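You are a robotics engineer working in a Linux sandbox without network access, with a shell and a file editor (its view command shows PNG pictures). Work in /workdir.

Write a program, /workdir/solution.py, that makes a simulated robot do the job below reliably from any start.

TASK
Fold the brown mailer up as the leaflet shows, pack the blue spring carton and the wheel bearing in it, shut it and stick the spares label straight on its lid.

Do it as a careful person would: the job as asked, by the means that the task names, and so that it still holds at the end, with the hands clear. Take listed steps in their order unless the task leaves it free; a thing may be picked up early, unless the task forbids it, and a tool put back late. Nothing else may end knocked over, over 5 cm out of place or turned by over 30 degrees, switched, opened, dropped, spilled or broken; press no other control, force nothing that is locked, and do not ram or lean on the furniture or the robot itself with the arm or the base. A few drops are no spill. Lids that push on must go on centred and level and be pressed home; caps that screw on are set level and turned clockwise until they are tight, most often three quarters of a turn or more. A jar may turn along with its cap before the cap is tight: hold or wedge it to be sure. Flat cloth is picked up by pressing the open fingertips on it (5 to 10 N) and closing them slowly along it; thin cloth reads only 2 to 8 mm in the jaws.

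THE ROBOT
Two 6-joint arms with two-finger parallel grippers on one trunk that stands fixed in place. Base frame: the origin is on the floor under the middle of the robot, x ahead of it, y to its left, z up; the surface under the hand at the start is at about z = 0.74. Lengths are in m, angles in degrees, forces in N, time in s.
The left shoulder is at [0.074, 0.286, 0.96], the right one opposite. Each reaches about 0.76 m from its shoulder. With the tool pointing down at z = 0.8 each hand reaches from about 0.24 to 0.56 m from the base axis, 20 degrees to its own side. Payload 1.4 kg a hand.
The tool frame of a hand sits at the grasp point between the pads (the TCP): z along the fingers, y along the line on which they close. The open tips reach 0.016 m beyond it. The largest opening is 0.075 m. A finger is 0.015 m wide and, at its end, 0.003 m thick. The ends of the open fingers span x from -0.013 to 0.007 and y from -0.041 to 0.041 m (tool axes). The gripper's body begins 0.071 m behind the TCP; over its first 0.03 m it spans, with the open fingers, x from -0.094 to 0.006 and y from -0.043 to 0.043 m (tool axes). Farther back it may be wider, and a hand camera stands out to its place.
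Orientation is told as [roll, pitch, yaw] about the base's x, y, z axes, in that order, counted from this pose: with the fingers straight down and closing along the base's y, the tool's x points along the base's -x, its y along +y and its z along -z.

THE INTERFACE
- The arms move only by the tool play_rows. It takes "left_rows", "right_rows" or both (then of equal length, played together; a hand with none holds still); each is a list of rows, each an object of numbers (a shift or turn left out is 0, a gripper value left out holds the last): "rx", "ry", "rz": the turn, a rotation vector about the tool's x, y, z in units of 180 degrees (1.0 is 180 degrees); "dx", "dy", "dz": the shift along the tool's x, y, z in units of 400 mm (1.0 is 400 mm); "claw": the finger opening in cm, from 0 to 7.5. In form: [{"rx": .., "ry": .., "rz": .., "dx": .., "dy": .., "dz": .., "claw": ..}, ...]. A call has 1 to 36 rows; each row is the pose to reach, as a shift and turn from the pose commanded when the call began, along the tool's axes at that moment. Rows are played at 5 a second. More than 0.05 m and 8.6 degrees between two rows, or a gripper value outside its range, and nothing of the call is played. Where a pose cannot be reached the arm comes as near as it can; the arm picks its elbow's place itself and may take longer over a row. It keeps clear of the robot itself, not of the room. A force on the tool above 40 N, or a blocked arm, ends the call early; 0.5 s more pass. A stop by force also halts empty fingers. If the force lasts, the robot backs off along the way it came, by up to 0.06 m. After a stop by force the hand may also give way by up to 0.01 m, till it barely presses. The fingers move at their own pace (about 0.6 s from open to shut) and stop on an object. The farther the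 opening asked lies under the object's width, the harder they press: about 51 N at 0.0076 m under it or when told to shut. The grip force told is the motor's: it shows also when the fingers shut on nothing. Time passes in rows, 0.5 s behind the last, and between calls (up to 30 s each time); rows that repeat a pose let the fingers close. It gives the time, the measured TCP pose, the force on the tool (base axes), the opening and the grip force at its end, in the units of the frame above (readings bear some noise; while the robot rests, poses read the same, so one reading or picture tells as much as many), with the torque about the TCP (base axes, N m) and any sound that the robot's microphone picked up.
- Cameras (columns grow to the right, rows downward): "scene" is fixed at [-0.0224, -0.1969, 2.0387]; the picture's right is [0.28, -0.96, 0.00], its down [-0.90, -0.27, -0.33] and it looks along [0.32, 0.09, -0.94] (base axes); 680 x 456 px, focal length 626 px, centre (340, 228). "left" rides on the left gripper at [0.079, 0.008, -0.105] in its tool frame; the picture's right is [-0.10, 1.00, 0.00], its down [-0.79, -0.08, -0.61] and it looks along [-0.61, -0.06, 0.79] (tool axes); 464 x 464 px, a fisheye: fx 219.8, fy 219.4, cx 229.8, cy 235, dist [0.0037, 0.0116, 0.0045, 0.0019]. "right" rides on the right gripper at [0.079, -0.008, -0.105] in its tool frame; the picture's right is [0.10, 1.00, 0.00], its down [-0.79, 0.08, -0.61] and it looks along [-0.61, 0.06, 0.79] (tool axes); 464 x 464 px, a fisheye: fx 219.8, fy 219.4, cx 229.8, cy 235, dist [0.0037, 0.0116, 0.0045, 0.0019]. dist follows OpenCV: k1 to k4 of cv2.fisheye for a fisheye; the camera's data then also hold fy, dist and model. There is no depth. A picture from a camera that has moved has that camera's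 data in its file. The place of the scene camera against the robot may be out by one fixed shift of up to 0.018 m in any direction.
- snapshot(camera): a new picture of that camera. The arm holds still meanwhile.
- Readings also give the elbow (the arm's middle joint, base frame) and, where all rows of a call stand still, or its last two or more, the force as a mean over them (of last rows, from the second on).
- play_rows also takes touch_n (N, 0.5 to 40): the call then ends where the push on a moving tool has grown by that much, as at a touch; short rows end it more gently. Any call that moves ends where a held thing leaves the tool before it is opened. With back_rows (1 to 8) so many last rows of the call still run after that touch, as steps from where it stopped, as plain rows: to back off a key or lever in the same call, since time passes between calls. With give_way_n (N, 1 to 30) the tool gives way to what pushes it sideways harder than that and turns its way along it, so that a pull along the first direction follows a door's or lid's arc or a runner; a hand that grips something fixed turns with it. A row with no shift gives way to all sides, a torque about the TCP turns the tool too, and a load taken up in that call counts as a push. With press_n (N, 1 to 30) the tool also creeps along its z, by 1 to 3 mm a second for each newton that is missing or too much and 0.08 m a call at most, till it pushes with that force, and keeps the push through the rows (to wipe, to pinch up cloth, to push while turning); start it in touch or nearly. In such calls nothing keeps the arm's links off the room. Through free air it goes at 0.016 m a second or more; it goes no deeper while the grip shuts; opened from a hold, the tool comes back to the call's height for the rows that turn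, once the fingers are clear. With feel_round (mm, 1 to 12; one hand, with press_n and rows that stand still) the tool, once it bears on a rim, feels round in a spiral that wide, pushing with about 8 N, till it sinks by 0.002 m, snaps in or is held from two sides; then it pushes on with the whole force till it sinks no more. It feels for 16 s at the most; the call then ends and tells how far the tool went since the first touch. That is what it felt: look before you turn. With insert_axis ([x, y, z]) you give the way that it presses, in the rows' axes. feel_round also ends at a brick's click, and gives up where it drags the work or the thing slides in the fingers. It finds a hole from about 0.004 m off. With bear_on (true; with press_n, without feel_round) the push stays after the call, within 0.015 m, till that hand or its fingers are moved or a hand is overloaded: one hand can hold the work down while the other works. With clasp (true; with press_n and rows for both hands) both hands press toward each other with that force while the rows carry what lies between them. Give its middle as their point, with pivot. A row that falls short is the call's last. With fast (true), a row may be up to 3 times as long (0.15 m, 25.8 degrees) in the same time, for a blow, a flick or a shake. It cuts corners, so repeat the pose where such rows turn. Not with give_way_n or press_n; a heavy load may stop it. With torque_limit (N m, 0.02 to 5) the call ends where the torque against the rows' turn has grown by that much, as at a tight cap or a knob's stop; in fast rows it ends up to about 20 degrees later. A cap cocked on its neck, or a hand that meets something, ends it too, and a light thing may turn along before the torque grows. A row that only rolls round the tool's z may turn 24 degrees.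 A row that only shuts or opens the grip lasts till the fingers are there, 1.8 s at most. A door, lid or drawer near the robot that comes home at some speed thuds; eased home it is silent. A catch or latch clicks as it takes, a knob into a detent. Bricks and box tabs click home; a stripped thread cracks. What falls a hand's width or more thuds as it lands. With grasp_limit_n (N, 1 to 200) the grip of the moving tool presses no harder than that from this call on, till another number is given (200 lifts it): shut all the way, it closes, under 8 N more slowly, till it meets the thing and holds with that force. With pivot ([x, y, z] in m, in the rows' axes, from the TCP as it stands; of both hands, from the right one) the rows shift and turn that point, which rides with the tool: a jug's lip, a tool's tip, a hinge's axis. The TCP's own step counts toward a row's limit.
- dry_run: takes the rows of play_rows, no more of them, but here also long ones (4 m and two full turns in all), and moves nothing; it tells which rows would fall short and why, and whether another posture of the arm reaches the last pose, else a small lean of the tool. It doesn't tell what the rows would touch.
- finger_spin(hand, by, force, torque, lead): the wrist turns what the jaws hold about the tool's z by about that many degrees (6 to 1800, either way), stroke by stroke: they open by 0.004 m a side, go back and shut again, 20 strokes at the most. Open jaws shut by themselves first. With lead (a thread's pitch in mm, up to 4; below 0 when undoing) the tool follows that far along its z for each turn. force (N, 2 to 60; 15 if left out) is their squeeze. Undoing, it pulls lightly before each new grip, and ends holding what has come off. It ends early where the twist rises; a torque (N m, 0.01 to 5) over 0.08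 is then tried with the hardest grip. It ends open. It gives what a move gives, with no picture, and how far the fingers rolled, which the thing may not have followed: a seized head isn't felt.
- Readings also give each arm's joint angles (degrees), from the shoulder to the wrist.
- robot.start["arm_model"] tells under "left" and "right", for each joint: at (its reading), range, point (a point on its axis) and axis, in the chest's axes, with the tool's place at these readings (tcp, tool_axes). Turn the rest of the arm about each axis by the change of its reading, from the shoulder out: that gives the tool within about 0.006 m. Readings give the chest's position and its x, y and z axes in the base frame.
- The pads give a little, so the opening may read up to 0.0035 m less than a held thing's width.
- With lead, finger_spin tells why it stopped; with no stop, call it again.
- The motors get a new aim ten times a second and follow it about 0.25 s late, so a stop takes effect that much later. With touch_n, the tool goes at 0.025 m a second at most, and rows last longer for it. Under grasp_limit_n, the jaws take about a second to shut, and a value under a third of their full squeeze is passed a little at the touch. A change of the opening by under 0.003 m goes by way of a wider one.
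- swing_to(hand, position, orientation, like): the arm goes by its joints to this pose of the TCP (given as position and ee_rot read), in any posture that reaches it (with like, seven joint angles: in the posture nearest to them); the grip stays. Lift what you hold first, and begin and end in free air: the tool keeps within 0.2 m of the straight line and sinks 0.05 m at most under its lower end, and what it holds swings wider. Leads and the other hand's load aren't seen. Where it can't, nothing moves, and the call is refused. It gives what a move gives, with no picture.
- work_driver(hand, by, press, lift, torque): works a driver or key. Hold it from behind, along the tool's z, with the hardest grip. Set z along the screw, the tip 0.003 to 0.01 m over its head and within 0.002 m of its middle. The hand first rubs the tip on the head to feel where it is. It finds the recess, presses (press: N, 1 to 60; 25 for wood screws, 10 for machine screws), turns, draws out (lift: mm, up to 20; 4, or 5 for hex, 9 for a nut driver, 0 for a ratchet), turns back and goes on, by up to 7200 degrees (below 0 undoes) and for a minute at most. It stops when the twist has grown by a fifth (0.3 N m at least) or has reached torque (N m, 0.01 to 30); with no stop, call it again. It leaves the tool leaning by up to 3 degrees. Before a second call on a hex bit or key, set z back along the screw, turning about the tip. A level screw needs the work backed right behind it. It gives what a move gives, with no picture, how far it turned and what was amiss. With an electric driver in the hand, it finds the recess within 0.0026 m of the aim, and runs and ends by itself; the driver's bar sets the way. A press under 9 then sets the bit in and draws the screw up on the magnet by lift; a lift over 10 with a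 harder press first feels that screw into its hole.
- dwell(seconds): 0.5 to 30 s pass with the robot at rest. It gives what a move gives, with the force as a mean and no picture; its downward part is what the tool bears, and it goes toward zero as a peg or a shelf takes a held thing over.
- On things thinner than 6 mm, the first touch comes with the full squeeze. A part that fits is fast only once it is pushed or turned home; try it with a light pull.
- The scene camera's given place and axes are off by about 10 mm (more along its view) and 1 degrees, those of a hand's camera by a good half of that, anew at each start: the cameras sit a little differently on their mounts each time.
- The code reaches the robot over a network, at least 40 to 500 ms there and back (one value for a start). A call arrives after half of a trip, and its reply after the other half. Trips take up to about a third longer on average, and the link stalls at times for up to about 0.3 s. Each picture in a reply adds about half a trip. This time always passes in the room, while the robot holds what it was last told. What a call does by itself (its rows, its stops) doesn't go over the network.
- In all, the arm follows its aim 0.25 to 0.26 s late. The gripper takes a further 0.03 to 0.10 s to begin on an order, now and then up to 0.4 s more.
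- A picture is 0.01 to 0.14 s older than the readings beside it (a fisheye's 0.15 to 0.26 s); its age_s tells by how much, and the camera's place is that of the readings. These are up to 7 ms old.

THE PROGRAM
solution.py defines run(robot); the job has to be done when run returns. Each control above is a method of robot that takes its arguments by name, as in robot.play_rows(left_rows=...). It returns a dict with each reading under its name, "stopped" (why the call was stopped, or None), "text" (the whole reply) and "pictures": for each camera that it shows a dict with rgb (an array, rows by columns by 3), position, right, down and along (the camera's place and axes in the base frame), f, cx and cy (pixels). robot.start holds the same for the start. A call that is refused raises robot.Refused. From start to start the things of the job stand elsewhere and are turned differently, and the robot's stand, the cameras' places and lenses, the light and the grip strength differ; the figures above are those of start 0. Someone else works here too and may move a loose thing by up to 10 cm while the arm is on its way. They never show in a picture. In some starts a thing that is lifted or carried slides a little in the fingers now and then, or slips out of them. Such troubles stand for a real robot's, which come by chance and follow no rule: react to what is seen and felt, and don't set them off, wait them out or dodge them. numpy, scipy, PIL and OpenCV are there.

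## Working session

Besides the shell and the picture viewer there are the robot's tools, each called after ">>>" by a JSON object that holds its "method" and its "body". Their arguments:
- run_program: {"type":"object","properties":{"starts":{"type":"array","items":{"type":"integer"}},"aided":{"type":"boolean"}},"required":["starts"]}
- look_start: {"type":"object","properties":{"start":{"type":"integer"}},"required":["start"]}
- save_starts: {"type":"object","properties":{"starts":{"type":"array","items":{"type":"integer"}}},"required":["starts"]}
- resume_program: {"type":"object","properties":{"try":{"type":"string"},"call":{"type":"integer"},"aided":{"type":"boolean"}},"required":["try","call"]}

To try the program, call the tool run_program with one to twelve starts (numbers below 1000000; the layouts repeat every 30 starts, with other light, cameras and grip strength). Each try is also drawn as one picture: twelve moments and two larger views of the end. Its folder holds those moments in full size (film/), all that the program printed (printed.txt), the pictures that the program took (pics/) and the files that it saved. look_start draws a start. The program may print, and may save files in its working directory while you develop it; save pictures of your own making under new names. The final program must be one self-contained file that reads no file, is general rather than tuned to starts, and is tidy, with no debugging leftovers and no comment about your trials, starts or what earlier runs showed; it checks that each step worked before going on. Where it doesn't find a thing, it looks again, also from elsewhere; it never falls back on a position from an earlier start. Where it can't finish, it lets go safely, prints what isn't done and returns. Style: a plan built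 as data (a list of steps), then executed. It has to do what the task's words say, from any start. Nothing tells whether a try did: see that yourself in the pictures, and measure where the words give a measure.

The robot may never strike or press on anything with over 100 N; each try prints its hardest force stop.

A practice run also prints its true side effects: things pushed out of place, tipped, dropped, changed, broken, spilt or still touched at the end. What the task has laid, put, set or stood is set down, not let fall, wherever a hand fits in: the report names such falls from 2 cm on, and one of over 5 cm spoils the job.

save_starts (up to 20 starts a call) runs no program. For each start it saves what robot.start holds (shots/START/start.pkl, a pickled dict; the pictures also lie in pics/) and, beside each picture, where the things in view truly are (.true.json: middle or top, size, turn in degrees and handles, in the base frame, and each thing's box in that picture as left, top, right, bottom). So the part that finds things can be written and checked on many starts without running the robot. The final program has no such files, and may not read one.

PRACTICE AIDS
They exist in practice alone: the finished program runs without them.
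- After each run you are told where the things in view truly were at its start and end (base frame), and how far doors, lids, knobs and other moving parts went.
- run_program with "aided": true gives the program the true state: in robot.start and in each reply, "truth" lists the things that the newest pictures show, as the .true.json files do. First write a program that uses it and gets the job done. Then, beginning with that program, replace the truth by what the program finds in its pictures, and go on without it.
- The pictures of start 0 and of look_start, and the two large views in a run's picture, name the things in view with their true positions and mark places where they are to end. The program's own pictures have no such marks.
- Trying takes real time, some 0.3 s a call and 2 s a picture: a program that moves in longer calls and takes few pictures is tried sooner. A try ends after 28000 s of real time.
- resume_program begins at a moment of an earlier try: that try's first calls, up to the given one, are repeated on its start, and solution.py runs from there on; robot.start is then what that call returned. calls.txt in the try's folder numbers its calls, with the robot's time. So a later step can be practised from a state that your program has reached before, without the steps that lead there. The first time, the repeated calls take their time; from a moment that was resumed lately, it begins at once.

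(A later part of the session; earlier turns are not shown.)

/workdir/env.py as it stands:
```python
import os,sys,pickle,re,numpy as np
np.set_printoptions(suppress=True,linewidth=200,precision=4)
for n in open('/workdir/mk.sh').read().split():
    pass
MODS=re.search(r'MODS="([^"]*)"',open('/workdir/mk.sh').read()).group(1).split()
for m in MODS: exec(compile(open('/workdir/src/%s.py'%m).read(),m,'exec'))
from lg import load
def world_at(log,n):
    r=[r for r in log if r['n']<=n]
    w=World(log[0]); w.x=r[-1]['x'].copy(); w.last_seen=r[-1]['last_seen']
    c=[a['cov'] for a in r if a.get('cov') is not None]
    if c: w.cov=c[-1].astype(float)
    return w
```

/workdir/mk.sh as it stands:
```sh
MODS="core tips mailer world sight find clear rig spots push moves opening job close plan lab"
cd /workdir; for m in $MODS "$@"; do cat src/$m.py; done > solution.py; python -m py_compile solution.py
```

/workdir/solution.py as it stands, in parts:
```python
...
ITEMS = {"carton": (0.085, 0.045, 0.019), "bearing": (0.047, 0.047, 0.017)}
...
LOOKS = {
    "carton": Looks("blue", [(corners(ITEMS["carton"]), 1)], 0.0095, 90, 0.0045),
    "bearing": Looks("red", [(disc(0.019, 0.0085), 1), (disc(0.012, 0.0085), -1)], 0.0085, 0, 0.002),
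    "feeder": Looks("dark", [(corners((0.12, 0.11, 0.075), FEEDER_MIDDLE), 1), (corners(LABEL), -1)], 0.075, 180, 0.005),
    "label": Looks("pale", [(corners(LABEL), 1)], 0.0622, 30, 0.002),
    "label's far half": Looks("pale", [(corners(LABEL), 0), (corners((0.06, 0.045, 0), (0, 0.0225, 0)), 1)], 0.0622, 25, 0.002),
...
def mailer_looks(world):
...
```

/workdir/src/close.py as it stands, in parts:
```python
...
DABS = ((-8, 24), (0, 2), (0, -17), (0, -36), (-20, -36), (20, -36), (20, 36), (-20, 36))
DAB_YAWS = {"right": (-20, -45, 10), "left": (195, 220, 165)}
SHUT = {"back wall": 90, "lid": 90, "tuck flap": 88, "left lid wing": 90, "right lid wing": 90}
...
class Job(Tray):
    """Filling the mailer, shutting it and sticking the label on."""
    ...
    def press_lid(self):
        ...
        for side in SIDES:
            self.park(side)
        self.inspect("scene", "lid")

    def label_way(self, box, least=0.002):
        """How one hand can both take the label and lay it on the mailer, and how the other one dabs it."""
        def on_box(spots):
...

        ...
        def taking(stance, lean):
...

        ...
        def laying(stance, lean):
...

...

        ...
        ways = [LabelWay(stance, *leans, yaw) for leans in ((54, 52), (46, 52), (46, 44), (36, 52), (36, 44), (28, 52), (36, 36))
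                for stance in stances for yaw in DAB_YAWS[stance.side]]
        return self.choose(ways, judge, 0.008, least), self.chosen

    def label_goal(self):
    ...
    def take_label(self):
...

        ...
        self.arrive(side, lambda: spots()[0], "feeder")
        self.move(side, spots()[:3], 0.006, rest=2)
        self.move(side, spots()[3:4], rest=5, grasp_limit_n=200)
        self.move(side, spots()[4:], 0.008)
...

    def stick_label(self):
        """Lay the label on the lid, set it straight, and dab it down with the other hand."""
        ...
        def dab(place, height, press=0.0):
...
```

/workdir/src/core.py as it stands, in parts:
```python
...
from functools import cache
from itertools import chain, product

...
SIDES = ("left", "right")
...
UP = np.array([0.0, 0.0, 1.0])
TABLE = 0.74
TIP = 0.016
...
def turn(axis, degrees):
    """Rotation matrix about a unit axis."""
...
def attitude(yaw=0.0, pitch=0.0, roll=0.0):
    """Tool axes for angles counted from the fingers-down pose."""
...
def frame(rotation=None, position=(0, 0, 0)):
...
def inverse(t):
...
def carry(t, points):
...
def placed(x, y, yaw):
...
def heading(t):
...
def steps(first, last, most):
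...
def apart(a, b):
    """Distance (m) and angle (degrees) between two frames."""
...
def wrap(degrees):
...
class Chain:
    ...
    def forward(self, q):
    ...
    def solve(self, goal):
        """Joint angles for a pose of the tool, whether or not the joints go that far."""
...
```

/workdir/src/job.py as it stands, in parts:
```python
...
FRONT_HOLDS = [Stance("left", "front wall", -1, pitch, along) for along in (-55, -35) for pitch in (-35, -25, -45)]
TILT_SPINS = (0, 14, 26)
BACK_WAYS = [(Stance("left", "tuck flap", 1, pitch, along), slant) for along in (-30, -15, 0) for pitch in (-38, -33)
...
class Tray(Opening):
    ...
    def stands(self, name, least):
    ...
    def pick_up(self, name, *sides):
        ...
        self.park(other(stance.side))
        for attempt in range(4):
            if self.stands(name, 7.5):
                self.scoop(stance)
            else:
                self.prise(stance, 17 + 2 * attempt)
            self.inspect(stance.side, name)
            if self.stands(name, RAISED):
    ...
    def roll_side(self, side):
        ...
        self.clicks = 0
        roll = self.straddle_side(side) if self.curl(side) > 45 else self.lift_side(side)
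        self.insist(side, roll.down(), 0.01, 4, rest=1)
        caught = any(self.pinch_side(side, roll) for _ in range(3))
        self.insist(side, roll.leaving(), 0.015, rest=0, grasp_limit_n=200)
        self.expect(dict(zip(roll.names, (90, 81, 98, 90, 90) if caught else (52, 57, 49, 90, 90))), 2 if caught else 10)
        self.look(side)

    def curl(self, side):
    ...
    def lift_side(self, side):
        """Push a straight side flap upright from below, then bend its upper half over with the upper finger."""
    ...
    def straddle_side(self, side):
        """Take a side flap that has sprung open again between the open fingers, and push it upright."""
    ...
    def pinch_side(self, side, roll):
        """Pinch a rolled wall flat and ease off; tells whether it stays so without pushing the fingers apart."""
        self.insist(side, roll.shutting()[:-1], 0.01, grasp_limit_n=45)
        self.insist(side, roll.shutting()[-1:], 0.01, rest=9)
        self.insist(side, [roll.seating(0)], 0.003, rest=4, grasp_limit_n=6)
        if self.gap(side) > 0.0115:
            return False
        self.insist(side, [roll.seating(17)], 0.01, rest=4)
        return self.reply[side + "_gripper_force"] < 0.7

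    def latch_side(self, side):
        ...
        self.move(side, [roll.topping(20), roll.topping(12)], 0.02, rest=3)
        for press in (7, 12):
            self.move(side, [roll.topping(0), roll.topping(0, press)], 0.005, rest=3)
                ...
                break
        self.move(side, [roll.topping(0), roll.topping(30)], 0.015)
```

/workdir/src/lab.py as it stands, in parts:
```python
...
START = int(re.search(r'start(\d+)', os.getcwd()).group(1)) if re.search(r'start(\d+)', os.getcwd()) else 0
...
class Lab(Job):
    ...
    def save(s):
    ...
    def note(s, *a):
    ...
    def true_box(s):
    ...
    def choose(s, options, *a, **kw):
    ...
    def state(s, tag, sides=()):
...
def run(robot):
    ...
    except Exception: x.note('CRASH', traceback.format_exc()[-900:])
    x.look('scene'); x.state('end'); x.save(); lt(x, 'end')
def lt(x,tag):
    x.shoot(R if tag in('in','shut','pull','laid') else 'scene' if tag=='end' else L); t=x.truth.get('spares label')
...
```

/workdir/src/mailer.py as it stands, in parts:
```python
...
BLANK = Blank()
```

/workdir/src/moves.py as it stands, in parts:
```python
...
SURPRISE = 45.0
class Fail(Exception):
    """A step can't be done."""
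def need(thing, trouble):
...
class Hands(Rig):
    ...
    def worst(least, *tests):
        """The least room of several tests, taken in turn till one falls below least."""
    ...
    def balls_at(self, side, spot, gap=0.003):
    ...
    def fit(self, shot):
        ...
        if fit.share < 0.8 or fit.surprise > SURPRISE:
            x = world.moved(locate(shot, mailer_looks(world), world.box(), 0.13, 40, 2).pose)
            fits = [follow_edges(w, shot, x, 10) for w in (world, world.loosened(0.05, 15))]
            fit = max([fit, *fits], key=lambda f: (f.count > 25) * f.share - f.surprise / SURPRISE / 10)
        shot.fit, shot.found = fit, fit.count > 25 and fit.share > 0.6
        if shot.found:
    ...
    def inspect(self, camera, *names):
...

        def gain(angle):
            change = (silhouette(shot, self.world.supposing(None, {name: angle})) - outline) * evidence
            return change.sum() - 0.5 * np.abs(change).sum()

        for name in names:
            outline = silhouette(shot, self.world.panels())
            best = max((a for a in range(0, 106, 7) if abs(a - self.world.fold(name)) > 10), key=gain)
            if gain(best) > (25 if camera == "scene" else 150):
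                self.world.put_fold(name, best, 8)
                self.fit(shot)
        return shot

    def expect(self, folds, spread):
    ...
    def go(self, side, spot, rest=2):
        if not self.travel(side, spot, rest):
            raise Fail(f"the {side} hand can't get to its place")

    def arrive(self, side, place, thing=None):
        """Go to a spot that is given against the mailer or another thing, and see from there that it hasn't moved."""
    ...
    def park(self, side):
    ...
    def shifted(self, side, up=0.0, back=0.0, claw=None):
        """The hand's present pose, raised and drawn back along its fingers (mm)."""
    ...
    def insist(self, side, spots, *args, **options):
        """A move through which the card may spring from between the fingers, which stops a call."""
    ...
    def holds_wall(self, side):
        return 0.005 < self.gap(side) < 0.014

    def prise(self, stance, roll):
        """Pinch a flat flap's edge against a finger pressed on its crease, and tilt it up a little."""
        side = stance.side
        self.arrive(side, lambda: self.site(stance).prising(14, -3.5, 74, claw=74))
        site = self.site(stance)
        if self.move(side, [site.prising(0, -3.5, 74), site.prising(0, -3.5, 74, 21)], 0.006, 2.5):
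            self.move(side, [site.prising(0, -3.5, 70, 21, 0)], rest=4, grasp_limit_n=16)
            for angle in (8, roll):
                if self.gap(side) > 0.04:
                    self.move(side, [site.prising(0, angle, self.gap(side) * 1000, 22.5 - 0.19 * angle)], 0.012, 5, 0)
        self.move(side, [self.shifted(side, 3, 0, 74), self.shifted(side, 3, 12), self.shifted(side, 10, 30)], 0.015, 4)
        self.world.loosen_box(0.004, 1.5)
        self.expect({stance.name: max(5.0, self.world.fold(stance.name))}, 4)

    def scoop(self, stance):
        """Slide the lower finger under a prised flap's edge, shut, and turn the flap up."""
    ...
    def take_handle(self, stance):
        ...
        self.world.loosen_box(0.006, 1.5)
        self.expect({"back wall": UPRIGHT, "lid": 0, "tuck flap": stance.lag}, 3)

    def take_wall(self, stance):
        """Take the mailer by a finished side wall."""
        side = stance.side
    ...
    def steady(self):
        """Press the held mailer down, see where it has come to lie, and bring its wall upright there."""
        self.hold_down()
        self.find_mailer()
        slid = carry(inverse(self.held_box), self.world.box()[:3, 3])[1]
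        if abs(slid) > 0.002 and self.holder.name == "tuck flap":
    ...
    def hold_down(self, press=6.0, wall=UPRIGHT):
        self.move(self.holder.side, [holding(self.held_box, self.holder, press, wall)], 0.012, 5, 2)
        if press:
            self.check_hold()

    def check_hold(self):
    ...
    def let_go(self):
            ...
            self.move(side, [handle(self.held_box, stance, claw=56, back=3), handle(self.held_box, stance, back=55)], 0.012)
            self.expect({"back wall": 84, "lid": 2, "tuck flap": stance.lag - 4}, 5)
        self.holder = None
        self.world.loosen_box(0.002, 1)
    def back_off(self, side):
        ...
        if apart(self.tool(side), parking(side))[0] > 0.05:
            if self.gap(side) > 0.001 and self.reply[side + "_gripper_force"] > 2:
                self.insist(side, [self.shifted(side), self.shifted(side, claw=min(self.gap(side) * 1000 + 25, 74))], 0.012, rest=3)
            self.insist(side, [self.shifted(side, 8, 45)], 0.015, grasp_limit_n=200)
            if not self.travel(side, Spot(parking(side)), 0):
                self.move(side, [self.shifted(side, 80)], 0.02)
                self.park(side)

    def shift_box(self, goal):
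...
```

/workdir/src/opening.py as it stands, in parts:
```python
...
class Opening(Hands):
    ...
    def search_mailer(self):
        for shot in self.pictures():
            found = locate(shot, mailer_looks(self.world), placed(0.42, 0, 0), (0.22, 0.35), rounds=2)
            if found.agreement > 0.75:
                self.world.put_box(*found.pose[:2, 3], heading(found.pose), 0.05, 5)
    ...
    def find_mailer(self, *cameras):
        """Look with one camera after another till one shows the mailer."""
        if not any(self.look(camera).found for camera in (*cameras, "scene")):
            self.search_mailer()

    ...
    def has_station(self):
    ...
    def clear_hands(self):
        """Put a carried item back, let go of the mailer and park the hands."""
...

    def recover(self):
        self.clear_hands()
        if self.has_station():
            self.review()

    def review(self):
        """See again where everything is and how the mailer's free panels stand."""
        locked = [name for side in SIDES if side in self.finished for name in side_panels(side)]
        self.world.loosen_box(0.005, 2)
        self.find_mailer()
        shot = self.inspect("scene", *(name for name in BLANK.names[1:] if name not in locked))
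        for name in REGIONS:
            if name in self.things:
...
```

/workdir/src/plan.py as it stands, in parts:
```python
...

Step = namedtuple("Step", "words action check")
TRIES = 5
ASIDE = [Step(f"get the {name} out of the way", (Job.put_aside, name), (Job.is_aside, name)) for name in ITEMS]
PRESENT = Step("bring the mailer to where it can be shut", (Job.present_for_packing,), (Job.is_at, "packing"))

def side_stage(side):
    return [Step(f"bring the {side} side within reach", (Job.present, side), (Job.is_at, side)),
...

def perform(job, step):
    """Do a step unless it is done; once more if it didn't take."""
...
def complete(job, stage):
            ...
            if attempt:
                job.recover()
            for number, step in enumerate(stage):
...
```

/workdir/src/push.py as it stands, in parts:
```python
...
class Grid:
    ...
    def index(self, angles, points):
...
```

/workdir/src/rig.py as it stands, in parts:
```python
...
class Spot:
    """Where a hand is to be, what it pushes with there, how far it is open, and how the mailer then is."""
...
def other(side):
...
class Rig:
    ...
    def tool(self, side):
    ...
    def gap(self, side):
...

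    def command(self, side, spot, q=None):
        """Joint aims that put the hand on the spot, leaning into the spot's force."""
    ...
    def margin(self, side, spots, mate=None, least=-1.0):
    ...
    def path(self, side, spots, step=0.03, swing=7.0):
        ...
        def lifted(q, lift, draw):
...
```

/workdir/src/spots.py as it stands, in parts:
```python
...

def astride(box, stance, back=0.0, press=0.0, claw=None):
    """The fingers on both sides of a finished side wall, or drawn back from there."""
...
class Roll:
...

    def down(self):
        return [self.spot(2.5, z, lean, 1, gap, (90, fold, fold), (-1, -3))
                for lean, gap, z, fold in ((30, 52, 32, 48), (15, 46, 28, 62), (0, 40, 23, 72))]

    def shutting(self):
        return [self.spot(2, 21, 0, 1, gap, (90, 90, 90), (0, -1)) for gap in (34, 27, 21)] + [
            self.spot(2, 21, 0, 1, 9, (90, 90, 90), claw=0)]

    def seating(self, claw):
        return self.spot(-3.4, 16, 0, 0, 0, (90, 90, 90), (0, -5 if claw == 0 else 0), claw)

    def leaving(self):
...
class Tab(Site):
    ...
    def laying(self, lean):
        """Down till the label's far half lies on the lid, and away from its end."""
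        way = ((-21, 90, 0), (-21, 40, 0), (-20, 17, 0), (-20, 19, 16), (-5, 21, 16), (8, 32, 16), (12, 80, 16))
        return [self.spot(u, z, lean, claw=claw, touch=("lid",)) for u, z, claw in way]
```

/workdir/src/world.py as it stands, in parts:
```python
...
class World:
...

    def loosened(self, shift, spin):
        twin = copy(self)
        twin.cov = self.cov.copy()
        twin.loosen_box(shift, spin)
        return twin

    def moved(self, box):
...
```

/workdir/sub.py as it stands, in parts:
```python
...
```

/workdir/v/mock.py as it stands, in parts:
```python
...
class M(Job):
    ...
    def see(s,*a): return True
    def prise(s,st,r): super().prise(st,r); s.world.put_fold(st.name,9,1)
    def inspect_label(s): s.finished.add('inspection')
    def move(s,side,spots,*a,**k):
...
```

View /workdir/v/a.png

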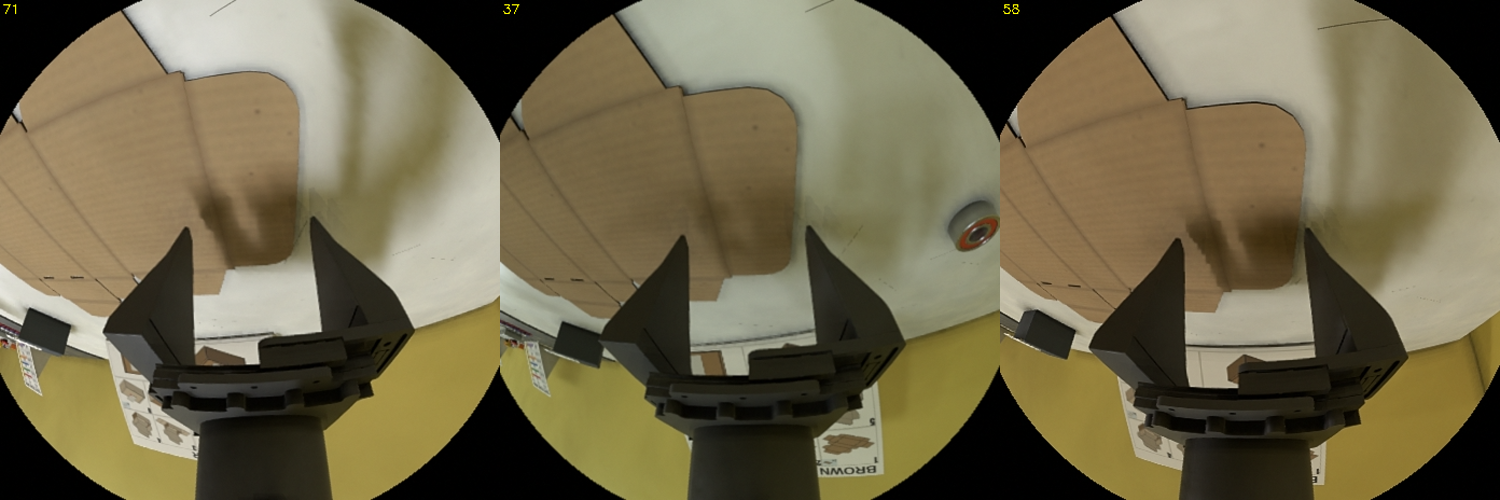

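```bash
cd /workdir && cat > v/e1.py <<'EOF'
import sys; sys.path.insert(0,'/workdir')
from sub import sub
sub('core','from itertools import chain, product','from itertools import chain, cycle, product')
# folds can be loosened
sub('world','''    def loosened(self, shift, spin):
        twin = copy(self)
        twin.cov = self.cov.copy()
        twin.loosen_box(shift, spin)
        return twin
''','''    def loosen_folds(self, bend):
        """Allow for the raised panels having bent by about so much."""
        entries = PART["folds"][np.abs(self.x[PART["folds"]]) > 3]
        entries = np.union1d(entries, PART["folds"][[BLANK.index["lid"]]])
        self.cov[entries, entries] += bend ** 2

    def loosened(self, shift, spin, bend):
        twin = copy(self)
        twin.cov = self.cov.copy()
        twin.loosen_box(shift, spin)
        twin.loosen_folds(bend)
        return twin
''')
sub('moves','''            x = world.moved(locate(shot, mailer_looks(world), world.box(), 0.13, 40, 2).pose)
            fits = [follow_edges(w, shot, x, 10) for w in (world, world.loosened(0.05, 15))]
            fit = max([fit, *fits], key=lambda f: (f.count > 25) * f.share - f.surprise / SURPRISE / 10)
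''','''            fits = [fit, follow_edges(world.loosened(0.002, 1, 5), shot)]
            if not self.holder:
                x = world.moved(locate(shot, mailer_looks(world), world.box(), 0.13, 40, 2).pose)
                fits += [follow_edges(w, shot, x, 10) for w in (world, world.loosened(0.05, 15, 2))]
            fit = max(fits, key=lambda f: (f.count > 25) * f.share - f.surprise / SURPRISE / 10)
''')
sub('moves','''        def gain(angle):
            change = (silhouette(shot, self.world.supposing(None, {name: angle})) - outline) * evidence
            return change.sum() - 0.5 * np.abs(change).sum()

        for name in names:
            outline = silhouette(shot, self.world.panels())
            best = max((a for a in range(0, 106, 7) if abs(a - self.world.fold(name)) > 10), key=gain)
            if gain(best) > (25 if camera == "scene" else 150):
                self.world.put_fold(name, best, 8)
                self.fit(shot)
''','''        def gain(shape):
            change = (silhouette(shot, self.world.supposing(None, shape)) - outline) * evidence
            return change.sum() - 0.5 * np.abs(change).sum()

        for name in names:
            outline = silhouette(shot, self.world.panels())
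            best = max((s for s in shapes(name) if any(abs(s[n] - self.world.fold(n)) > 10 for n in s)), key=gain)
            if gain(best) > (25 if camera == "scene" else 150):
                self.expect(best, 8)
                self.fit(shot)
''')
sub('spots','''def astride(''','''def shapes(name):
    """The angles at which a panel may be found; for a side wall, those of all its three parts."""
    if not name.endswith("outer wall"):
        return [{name: angle} for angle in range(0, 106, 7)]
    straight = [(angle, 0, 0) for angle in range(0, 60, 7)]
    return [dict(zip(side_panels(name.split()[0]), shape)) for shape in (*straight, (48, 30, 15), SPRUNG, ROLLED)]


def astride(''')
sub('spots','''SKIN = ''','''ROLLED, SPRUNG = (90, 80, 99), (51, 55, 62)
SKIN = ''')
sub('moves','''        if not self.travel(side, spot, rest):
            raise Fail(f"the {side} hand can't get to its place")
''','''        """Travel to a spot; a hand that doesn't get away is first drawn back, then lifted."""
        for up, back in ((0, 0), (10, 40), (60, 0)):
            if up:
                self.move(side, [self.shifted(side, up, back)], 0.02)
            if self.travel(side, spot, rest):
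                return
        raise Fail(f"the {side} hand can't get to its place")
''')
sub('moves','''            if not self.travel(side, Spot(parking(side)), 0):
                self.move(side, [self.shifted(side, 80)], 0.02)
                self.park(side)
''','''            self.park(side)
''')
# prise
sub('moves','''    def prise(self, stance, roll):
        """Pinch a flat flap's edge against a finger pressed on its crease, and tilt it up a little."""
        side = stance.side
        self.arrive(side, lambda: self.site(stance).prising(14, -3.5, 74, claw=74))
        site = self.site(stance)
        if self.move(side, [site.prising(0, -3.5, 74), site.prising(0, -3.5, 74, 21)], 0.006, 2.5):
            self.move(side, [site.prising(0, -3.5, 70, 21, 0)], rest=4, grasp_limit_n=16)
            for angle in (8, roll):
                if self.gap(side) > 0.04:
                    self.move(side, [site.prising(0, angle, self.gap(side) * 1000, 22.5 - 0.19 * angle)], 0.012, 5, 0)
''','''    def prise(self, stance, first, last):
        """Pinch a flat flap's edge against a finger pressed on its crease, and tilt it up a little; tells whether the edge was caught."""
        side, caught = stance.side, False
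        self.arrive(side, lambda: self.site(stance).prising(14, first, 74, claw=74))
        site = self.site(stance)
        if self.move(side, [site.prising(0, first, 74), site.prising(0, first, 74, 21)], 0.006, 2.5):
            self.move(side, [site.prising(0, first, 70, 21, 0)], rest=4, grasp_limit_n=16)
            for angle in (8, last):
                if self.gap(side) > 0.04 and self.squeeze(side) > 3:
                    caught = angle == last
                    self.move(side, [site.prising(0, angle, self.gap(side) * 1000, 22.5 - 0.19 * angle)], 0.012, 5, 0)
''')
sub('moves','''        self.expect({stance.name: max(5.0, self.world.fold(stance.name))}, 4)
''','''        self.expect({stance.name: max(5.0 * caught, self.world.fold(stance.name))}, 4)
        return caught
''')
sub('rig','''    def command(self''','''    def squeeze(self, side):
        return self.reply[side + "_gripper_force"]

    def command(self''')
sub('moves','self.reply[side + "_gripper_force"] > 2','self.squeeze(side) > 2')
sub('job','''        for attempt in range(4):
            if self.stands(name, 7.5):
                self.scoop(stance)
            else:
                self.prise(stance, 17 + 2 * attempt)
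''','''        tilts = cycle(PRISING_TILTS)
        tilt = next(tilts)
        for attempt in range(6):
            if self.stands(name, 7.5):
                self.scoop(stance)
            elif not self.prise(stance, tilt, min(17 + 2 * attempt, 22)):
                tilt = next(tilts)
''')
sub('job','''TILT_SPINS =''','''PRISING_TILTS = (-4.3, -5.8, -3.0, -7.0)
TILT_SPINS =''')
# holder
sub('moves','''        self.hold_down()
        self.find_mailer()
''','''        self.hold_down()
        self.look("scene")
''')
sub('moves','''        if press:
            self.check_hold()
''','''        if self.holder.name == "tuck flap":
            self.expect({"back wall": wall - 3, "lid": 3, "tuck flap": self.holder.lag}, 3)
        if press:
            self.check_hold()
''')
sub('moves','''        self.expect({"back wall": UPRIGHT, "lid": 0, "tuck flap": stance.lag}, 3)

    def take_wall''','''
    def take_wall''')
sub('moves','''            self.expect({"back wall": 84, "lid": 2, "tuck flap": stance.lag - 4}, 5)
''','''            self.expect({"back wall": 84, "lid": 2}, 4)
            self.expect({"tuck flap": stance.lag - 7}, 8)
''')
sub('opening','''            found = locate(shot, mailer_looks(self.world), placed(0.42, 0, 0), (0.22, 0.35), rounds=2)
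''','''            guess, swing = placed(0.42, 0, heading(self.world.box())), 50 if self.has_station() else None
            found = locate(shot, mailer_looks(self.world), guess, (0.22, 0.35), swing, 2)
''')
sub('opening','''        """Look with one camera after another till one shows the mailer."""
        if not any(self.look(camera).found for camera in (*cameras, "scene")):
''','''        """Look with one camera after another till one shows the mailer, and search for it unless a hand has it."""
        if not any(self.look(camera).found for camera in (*cameras, "scene")) and not self.holder:
''')
sub('opening','''    def recover(self):
        self.clear_hands()
        if self.has_station():
            self.review()

    def review(self):
        """See again where everything is and how the mailer's free panels stand."""
        locked = [name for side in SIDES if side in self.finished for name in side_panels(side)]
        self.world.loosen_box(0.005, 2)
        self.find_mailer()
        shot = self.inspect("scene", *(name for name in BLANK.names[1:] if name not in locked))
''','''    def recover(self, panels):
        self.clear_hands()
        if self.has_station():
            self.review(panels)

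    def review(self, panels):
        """See again where everything is, and how the panels stand that were being worked on."""
        self.world.loosen_box(0.005, 2)
        self.world.loosen_folds(4)
        shot = self.inspect("scene", *panels)
        if not shot.found:
            self.search_mailer()
            shot = self.inspect("scene", *panels)
''')
# side wall
sub('spots','''    def down(self):
        return [self.spot(2.5, z, lean, 1, gap, (90, fold, fold), (-1, -3))
''','''    def down(self, press=3.0):
        return [self.spot(2.5, z, lean, 1, gap, (90, fold, fold), (-1, -press))
''')
sub('spots','''    def shutting(self):
        return [self.spot(2, 21, 0, 1, gap, (90, 90, 90), (0, -1)) for gap in (34, 27, 21)] + [
            self.spot(2, 21, 0, 1, 9, (90, 90, 90), claw=0)]

    def seating(self, claw):
        return self.spot(-3.4, 16, 0, 0, 0, (90, 90, 90), (0, -5 if claw == 0 else 0), claw)
''','''    def shutting(self, rise):
        return [self.spot(2, PINCH_HEIGHT + rise, 0, 1, gap, (90, 90, 90), (0, -1)) for gap in (34, 27, 21)] + [
            self.spot(2, PINCH_HEIGHT + rise, 0, 1, 9, (90, 90, 90), claw=0)]

    def seating(self, rise, claw, press=0.0):
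        return self.spot(-3.4, PINCH_HEIGHT + rise - 5, 0, 0, 0, (90, 90, 90), (0, -press), claw)
''')
sub('spots','ROLLED, SPRUNG = (90, 80, 99), (51, 55, 62)','ROLLED, SPRUNG, PINCH_HEIGHT = (90, 80, 99), (51, 55, 62), 21.0')
sub('job','''        roll = self.straddle_side(side) if self.curl(side) > 45 else self.lift_side(side)
        self.insist(side, roll.down(), 0.01, 4, rest=1)
        caught = any(self.pinch_side(side, roll) for _ in range(3))
        self.insist(side, roll.leaving(), 0.015, rest=0, grasp_limit_n=200)
        self.expect(dict(zip(roll.names, (90, 81, 98, 90, 90) if caught else (52, 57, 49, 90, 90))), 2 if caught else 10)
        self.look(side)
''','''        curled = self.curl(side) > 45
        roll = self.straddle_side(side) if curled else self.lift_side(side)
        self.insist(side, roll.down(1 if curled else 3), 0.01, 4, rest=1)
        for _ in range(3):
            if self.pinch_side(side, roll):
                break
        self.insist(side, roll.leaving(), 0.015, rest=0, grasp_limit_n=200)
        self.expect(dict(zip(roll.names, (*ROLLED, 90, 90))), 2)
        self.inspect(side, roll.names[0])
''')
sub('job','''        """Pinch a rolled wall flat and ease off; tells whether it stays so without pushing the fingers apart."""
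        self.insist(side, roll.shutting()[:-1], 0.01, grasp_limit_n=45)
        self.insist(side, roll.shutting()[-1:], 0.01, rest=9)
        self.insist(side, [roll.seating(0)], 0.003, rest=4, grasp_limit_n=6)
        if self.gap(side) > 0.0115:
            return False
        self.insist(side, [roll.seating(17)], 0.01, rest=4)
        return self.reply[side + "_gripper_force"] < 0.7
''','''        """Pinch a rolled wall flat, then ease the grip while pushing it down; tells whether it went flat."""
        rise = np.clip(PINCH_HEIGHT - 1000 * (carry(self.tool(side), (0.004, 0, TIP))[2] - TABLE), -2, 8)
        self.insist(side, roll.shutting(rise)[:-1], 0.01, grasp_limit_n=45)
        self.insist(side, roll.shutting(rise)[-1:], 0.01, rest=9)
        if not self.holds_wall(side):
            return False
        self.insist(side, [roll.seating(rise, 1000 * self.gap(side) - 1, 5)], 0.003, rest=4, grasp_limit_n=6)
        self.insist(side, [roll.seating(rise, 17)], 0.01, rest=4)
        return True
''')
sub('moves','return 0.005 < self.gap(side) < 0.014','return 0.005 < self.gap(side) < 0.012')
sub('job','for press in (7, 12):','for press in (7, 10):')
sub('job','''        self.move(side, [roll.topping(0), roll.topping(30)], 0.015)
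''','''        self.move(side, [roll.topping(0), roll.topping(30)], 0.015)
        if side not in self.finished:
            raise Fail("no click was heard")
''')
# plan
sub('plan','Step = namedtuple("Step", "words action check")','Step = namedtuple("Step", "words action check panels", defaults=[()])')
s=open('/workdir/src/plan.py').read(); a,b=s.index('def side_stage'),s.index('def perform')
s=s[:a]+'''def folding(words, action, panel, angle, *others):
    """A step that is done once a panel stands at this angle at least."""
    return Step(words, action, (Job.stands, panel, angle), (panel, *others))


def side_stage(side):
    wall = f"{side} outer wall"
    return [Step(f"bring the {side} side within reach", (Job.present, side), (Job.is_at, side)),
            *(folding(f"fold the {side} {end} ear in", (Job.fold_ear, side, end), f"{side} {end} ear", 75) for end in ("front", "back")),
            folding(f"crease the {side} side", (Job.crease_side, side), wall, 12),
            Step(f"roll the {side} wall over the ears", (Job.roll_side, side), (Job.is_rolled, side), [wall]),
            Step(f"click the {side} wall's tabs home", (Job.latch_side, side), (Job.is_finished, side), [wall])]


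# Each stage is a list of steps. After a mishap its steps are gone through again, and those whose check holds are skipped.
PLAN = [
    [Step("find the things", (Job.survey,), (Job.has_station,))],
    [*ASIDE,
     Step("push the blank within reach", (Job.push_blank,), (Job.within_reach,)),
     Step("pick the tuck flap up", (Job.pick_up, "tuck flap", "left"), (Job.has_handle,), ["tuck flap"]),
     Step("draw the blank to where there is room", (Job.drag,), (Job.is_at_station,), ["tuck flap"]),
     folding("pick the front wall up", (Job.pick_up, "front wall", *SIDES), "front wall", RAISED),
     folding("stand the front wall up", (Job.raise_front,), "front wall", 80),
     folding("stand the back wall up", (Job.raise_back,), "back wall", 73, "lid", "tuck flap")],
    [*ASIDE, *side_stage("right")],
    side_stage("left"),
    [PRESENT,
     *(Step(f"pack the {name}", (Job.pack, name), (Job.is_packed, name)) for name in ITEMS),
     Step("see that both lie in the mailer", (Job.inspect_contents,), (Job.is_finished, "carton"))],
    [PRESENT,
     folding("fold the lid's left wing in", (Job.fold_wing, "left"), "left lid wing", 84),
     folding("bend the tuck flap", (Job.bend_flap,), "tuck flap", 42),
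     folding("fold the lid's right wing in", (Job.fold_wing, "right"), "right lid wing", 84)],
    [folding("shut the lid", (Job.shut,), "lid", 84, "tuck flap")],
    [Step("take the label", (Job.take_label,), (Job.has_label,)),
     Step("lay the label on the lid", (Job.lay_label,), (Job.is_finished, "label")),
     Step("press the label down", (Job.press_label,), (Job.is_finished, "pressing")),
     Step("see that the label sits straight", (Job.inspect_label,), (Job.is_finished, "inspection"))],
]


'''+s[b:]
open('/workdir/src/plan.py','w').write(s)
sub('plan','job.recover()','job.recover(left[0].panels)')
# label
sub('spots','''        way = ((-21, 90, 0), (-21, 40, 0), (-20, 17, 0), (-20, 19, 16), (-5, 21, 16), (8, 32, 16), (12, 80, 16))
''','''        way = ((-14, 90, 0), (-14, 68, 0), (-14, 17, 0), (-14, 19, 16), (1, 21, 16), (13, 32, 16), (24, 70, 16))
''')
s=open('/workdir/src/close.py').read(); a=s.index('    def stick_label')
s=s[:a]+'''    def dab(self, side, yaw, place, stay=False):
        """Press the shut fingers on a point of the lid, given from the middle of the label's place."""
        def spot(height, press=0.0):
            return dabbing(self.label_goal(), yaw, *place, height, press)

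        if apart(self.tool(side), spot(0).pose)[0] > 0.1:
            self.arrive(side, lambda: spot(35))
        self.move(side, [spot(14)], 0.012, rest=0)
        self.move(side, [spot(0), spot(0, 5)], 0.005, rest=2)
        if not stay:
            self.move(side, [spot(0), spot(14)], 0.012, rest=0)

    def lay_label(self):
        """Lay the label on the lid and pin it with the other hand; while it lies askew, peel it off and lay it anew."""
        def spots():
            return Tab(self.label_goal() @ correction, way.stance).laying(way.lay)

        way, correction = need(self.label_way(self.world.box(), -0.01)[0], "no hand can lay the label on the lid"), frame()
        side, mate = way.stance.side, other(way.stance.side)
        for attempt in range(3):
            self.arrive(side, lambda: spots()[0])
            way_down = spots()
            self.trace(side, way_down[2:3], self.trace(side, way_down[1:2] * 3))
            found = locate(self.look("scene"), LOOKS["label's far half"], self.label_goal(), 0.025)
            if attempt == 2 or found.agreement < 0.7 or self.is_straight(found.pose):
                break
            correction = inverse(found.pose) @ self.label_goal() @ correction
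            self.dab(mate, way.yaw, (SIGN[mate] * 45, 24), stay=True)
            self.move(side, way_down[1::-1], 0.006)
            self.move(mate, [self.shifted(mate, 30)], 0.012)
            self.park(mate)
            self.world.loosen_box(0.003, 1.5)
        self.dab(mate, way.yaw, DABS[0], stay=True)
        self.insist(side, way_down[3:4], rest=4)
        self.label = None
        self.finished.add("label")
        self.insist(side, way_down[4:], 0.006, rest=0)
        self.move(mate, [self.shifted(mate, 20)], 0.012, rest=0)
        self.park(side)
        self.world.loosen_box(0.003, 1.5)

    def is_straight(self, label):
        off = inverse(self.label_goal()) @ label
        return np.less(np.abs((*off[:2, 3], heading(off))), (0.011, 0.007, 4.5)).all()

    def press_label(self):
        """Dab the whole label down, from its middle outward."""
        def judge(way, least):
            return self.margin(way[0], [dabbing(self.label_goal(), way[1], *place, 0, 5) for place in DABS], None, least)

        self.look("scene")
        sides = sorted(SIDES, key=lambda side: apart(self.tool(side), self.label_goal())[0])
        side, yaw = self.choose([(side, yaw) for side in sides for yaw in DAB_YAWS[side]], judge, 0.012, -1)
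        self.park(other(side))
        for place in DABS[1:]:
            self.dab(side, yaw, place)
        self.move(side, [self.shifted(side, 30)])
        self.park(side)
        self.finished.add("pressing")

    def inspect_label(self):
        found = locate(self.look("scene"), LOOKS["label"], self.label_goal(), 0.03)
        if found.agreement > 0.7 and self.is_straight(found.pose):
            self.finished.add("inspection")
'''
open('/workdir/src/close.py','w').write(s)
sub('close','DAB_YAWS = {"right": (-20, -45, 10), "left": (195, 220, 165)}','DAB_YAWS = {"left": (-20, -45, 10), "right": (195, 220, 165)}')
sub('close','for yaw in DAB_YAWS[stance.side]]','for yaw in DAB_YAWS[other(stance.side)]]')
sub('close','''        self.move(side, spots()[:3], 0.006, rest=2)
''','''        self.trace(side, spots()[2:3], self.trace(side, spots()[:2]))
''')
sub('lab','''def lt(x,tag):''','''_locate = locate
def locate(shot, looks, pose, *a, **k):
    f = _locate(shot, looks, pose, *a, **k); x = sys._getframe(1).f_locals.get('self')
    if x and looks in (LOOKS['label'], LOOKS["label's far half"]) if looks.colour == 'pale' and False else x and looks.colour == 'pale':
        o = inverse(x.label_goal()) @ f.pose; x.note('label seen', (o[:2, 3] * 1000).round(), '%.1f agree %.2f score %.2f' % (heading(o), f.agreement, f.score), x.label_truth())
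    return f
def label_truth(x):
    t, b = x.truth.get('spares label'), x.true_box()
    return t and b and 'true %s %.1f' % (((carry(inverse(placed(*b)), t['centre']) - LABEL_PLACE) * 1000).round(), wrap(t['yaw'] - b[2]))
Lab.label_truth = label_truth
def lt(x,tag):''')
sub('lab','''    if x and looks in (LOOKS['label'], LOOKS["label's far half"]) if looks.colour == 'pale' and False else x and looks.colour == 'pale':''','''    if x and looks.colour == 'pale':''')
sub('lab',"x.state('end'); x.save(); lt(x, 'end')","x.state('end'); x.note('label', x.label_truth()); x.save()")
sub('lab',"x.look('scene'); x.state","x.look('scene'); x.state")
EOF
python v/e1.py && sed -i 's/def prise(s,st,r): super().prise(st,r); s.world.put_fold(st.name,9,1)/def prise(s,st,*r): super().prise(st,*r); s.world.put_fold(st.name,9,1); return True/; s/r\[side+._gripper_force.\]=0/r[side+"_gripper_force"]=9/' v/mock.py && sed -i "s/    def inspect_label(s)/    def is_straight(s,l): return True\n    def inspect_label(s)/" v/mock.py && python v/mock.py 1 1 14
```

```text
Traceback (most recent call last):
  File "/workdir/v/mock.py", line 49, in <module>
    env.execute(x,PLAN[1:-1]+[PLAN[-1][:-1]]); print(s,'%.0fs sim %.0f calls %d'%(time.time()-t0,x.robot.t,x.robot.n),*[o[:110] for o in x.out],sep=' | ',flush=True)
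    ~~~~~~~~~~~^^^^^^^^^^^^^^^^^^^^^^^^^^^^^^
  File "plan", line 83, in execute
  File "lab", line 137, in complete
  File "plan", line 74, in complete
  File "plan", line 60, in perform
  File "close", line 251, in lay_label
  File "lab", line 153, in locate
AttributeError: 'M' object has no attribute 'note'. Did you mean: 'route'?
```

```bash
cd /workdir && sed -i "s/    def is_straight(s,l)/    def note(s,*a): pass\n    def label_truth(s): pass\n    def is_straight(s,l)/" v/mock.py && python v/mock.py 1 1 14 && cat > src/z4.py <<'EOF'
if START in (2,4):
    _pinch=Job.pinch_side
    def pinch_side(x,side,roll):
        if side not in x.__dict__.setdefault('spoilt',[]) and side==(L if START==2 else R):
            x.spoilt.append(side); x.insist(side,roll.shutting(0)[:-1],.01); return True
        return _pinch(x,side,roll)
    Lab.pinch_side=pinch_side
if START in (6,14):
    _lay=Job.lay_label; _laying=Tab.laying
    def lay_label(x):
        Tab.laying=lambda t,lean:_laying(Tab(t.frame@inverse(Tab(frame(),t.stance).frame)@frame(turn(UP,-4),(0,-.011,0)),t.stance),lean)
        try: _lay(x)
        finally: Tab.laying=_laying
    Lab.lay_label=lay_label
# the plan holds Job's own functions: point it at the overrides
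for stage in PLAN:
    for k,st in enumerate(stage): stage[k]=st._replace(action=(getattr(Lab,st.action[0].__name__),*st.action[1:]))
EOF
sh mk.sh z4
```

```text
1 | 36s sim 866 calls 324 | insist:r:-17 other arm | lay_label:l:-11 other arm | go:r:-16 other arm | go:r:-31 other arm | Trouble while trying to lay the label on the lid: the right hand can't get to its place | insist:l:-31 other arm | insist:l:-31 other arm | insist:l:-31 joint 4 | The mailer is packed, shut and labelled.
14 | 37s sim 911 calls 339 | insist:r:-17 other arm | lay_label:l:-11 other arm | go:r:-16 other arm | go:r:-32 other arm | Trouble while trying to lay the label on the lid: the right hand can't get to its place | insist:l:-32 other arm | insist:l:-32 other arm | insist:l:-32 joint 4 | The mailer is packed, shut and labelled.
```

```bash
cd /workdir && cat > v/e2.py <<'EOF'
import sys; sys.path.insert(0,'/workdir')
from sub import sub
sub('spots','(1, 21, 16), (13, 32, 16), (24, 70, 16))','(1, 21, 16), (14, 26, 16), (42, 36, 16))')
sub('close','''            return self.worst(least, lambda: taking(way.stance, way.take), lambda: laying(way.stance, way.lay), lambda: self.margin(
                other(side), dabs, self.balls_at(side, Tab(goal, way.stance).laying(way.lay)[2]), least))
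''','''            lying = on_box(Tab(goal, way.stance).laying(way.lay))[2:]
            return self.worst(least, lambda: taking(way.stance, way.take), lambda: laying(way.stance, way.lay),
                              lambda: self.margin(other(side), dabs, self.balls_at(side, lying[0]), least),
                              lambda: self.margin(side, lying[1:], self.balls_at(other(side), dabs[0]), least))
''')
EOF
python v/e2.py; python v/mock.py 1 1 14 & python v/t30.py 0 2 3 4 5 6 8 9 10 11 13 16 17 18 26 | cut -c1-200; wait
```

```text
1 | 35s sim 865 calls 324 | go:r:-7 other arm | Trouble while trying to lay the label on the lid: the right hand can't get to its place | insist:l:-7 other arm | insist:l:-7 other arm | insist:l:-31 joint 4 | The mailer is packed, shut and labelled.
0 3s (0.43 -0.41 -70) (0.42 0.03 -87) other arm   9 oa  r (-1, 30) (54, 52, -20)   9 oa 
2 0s (0.58 -0.40 -110) (0.42 0.03 -87) joint 4   9 j4  r (1, 0) (54, 52, -45)   9 j4 
3 2s (0.47 -0.31 -59) (0.42 0.03 -87) other arm   9 oa  r (-1, 30) (54, 52, -20)   9 oa 
4 9s (0.38 -0.36 -53) (0.42 0.03 -87) joint 4   7 j4  r (-1, 30) (36, 52, -20)   7 j4 
5 1s (0.41 -0.23 -107) (0.42 0.03 -87) joint 4   9 j4  r (1, 0) (54, 52, -45)   9 j4 
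6 3s (0.39 -0.39 -65) (0.42 0.03 -87) other arm   9 oa  r (-1, 30) (54, 52, -20)   9 oa 
8 0s (0.56 -0.33 -93) (0.42 0.03 -87) joint 4   9 j4  r (1, 0) (54, 52, -45)   9 j4 
9 20s (0.29 -0.42 -98) (0.42 0.03 -87) full stretch  -6 fs  l (-1, -60) (28, 52, 195)  -6 fs 
10 0s (0.56 -0.42 -81) (0.42 0.03 -87) joint 4   9 j4  r (1, 0) (54, 52, -45)   9 j4 
11 0s (0.52 -0.23 -58) (0.42 0.03 -87) left lid wing  10 llw r (1, 0) (54, 52, -45)  10 j4 
13 1s (0.38 -0.40 -92) (0.41 0.03 -87) other arm   9 oa  r (-1, 45) (54, 52, -20)   9 oa 
16 3s (0.38 -0.37 -108) (0.41 0.06 -87) other arm   9 oa  r (-1, 45) (46, 52, -20)   9 oa 
17 5s (0.32 -0.32 -96) (0.41 0.03 -87) other arm   9 oa  r (-1, 45) (28, 52, -20)   9 oa 
18 2s (0.42 -0.21 -93) (0.42 0.01 -91) other arm  10 oa  l (-1, -15) (54, 52, 220)  10 oa 
26 3s (0.40 -0.39 -125) (0.42 0.01 -91) other arm   9 oa  l (-1, -45) (54, 52, 220)   9 oa 
14 | 35s sim 911 calls 339 | go:r:-8 other arm | Trouble while trying to lay the label on the lid: the right hand can't get to its place | insist:l:-8 other arm | insist:l:-8 other arm | insist:l:-32 joint 4 | The mailer is packed, shut and labelled.
```

```bash
cd /workdir && cat > v/e3.py <<'EOF'
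import sys; sys.path.insert(0,'/workdir')
from sub import sub
sub('rig','''        def lifted(q, lift, draw):
            pose = chain.forward(q)
            q = chain.solve(frame(None, lift * UP - draw * pose[:3, 2]) @ pose)
''','''        def lifted(q, lift, draw, aside=0.0):
            pose = chain.forward(q)
            q = chain.solve(frame(None, (0, -SIGN[side] * aside, lift) - draw * pose[:3, 2]) @ pose)
''')
sub('rig','''        ways = [(lift, draw) for lift in (0.0, 0.04, 0.09, 0.16, 0.24) for draw in (0.0, 0.05, 0.11)]
''','''        ways = [*product((0.0, 0.04, 0.09, 0.16, 0.24), (0.0, 0.05, 0.11)), (0.0, 0.0, 0.1), (0.04, 0.0, 0.1)]
''')
sub('spots','SIGN = {"left": -1, "right": 1}\n','')
sub('core','DOWN = np.diag','SIGN = {"left": -1, "right": 1}\nDOWN = np.diag')
sub('rig','''    sign = 1 if side == "left" else -1
    return frame(attitude(40 * sign, -15, 0), (0.33, 0.5 * sign, 0.96))''','''    return frame(attitude(-40 * SIGN[side], -15, 0), (0.33, -0.5 * SIGN[side], 0.96))''')
EOF
python v/e3.py; python v/mock.py 1 1 18 2 & python v/mock.py 1 17 13 26; wait
```

```text
1 | 34s sim 841 calls 314 | The mailer is packed, shut and labelled.
17 | 35s sim 866 calls 324 | The mailer is packed, shut and labelled.
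18 | 36s sim 825 calls 305 | The mailer is packed, shut and labelled.
13 | 45s sim 882 calls 326 | The mailer is packed, shut and labelled.
2 | 35s sim 881 calls 327 | The mailer is packed, shut and labelled.
26 | 35s sim 841 calls 315 | The mailer is packed, shut and labelled.
```

```bash
cd /workdir && sh mk.sh z4; cat > sm.sh <<'EOF'
# summary of runs: sh sm.sh 044
for d in runs/$1_start*; do echo "== ${d#runs/} $(grep '##' $d/notes.txt | tail -1 | cut -d' ' -f1,3-9) | $(tail -1 $d/notes.txt | cut -c1-70)"; grep -h 'Trouble\|CRASH\|FAIL\|label seen\|!! .*\(force\|block\|row\)' $d/notes.txt | sed 's/## t[0-9]* Trouble while trying to/T:/' | cut -c1-130; grep '##' $d/notes.txt | cut -d' ' -f4- | uniq -c | awk '$1>1' | sed 's/^ */  x/'; done
EOF
```

```text
(no output)
```

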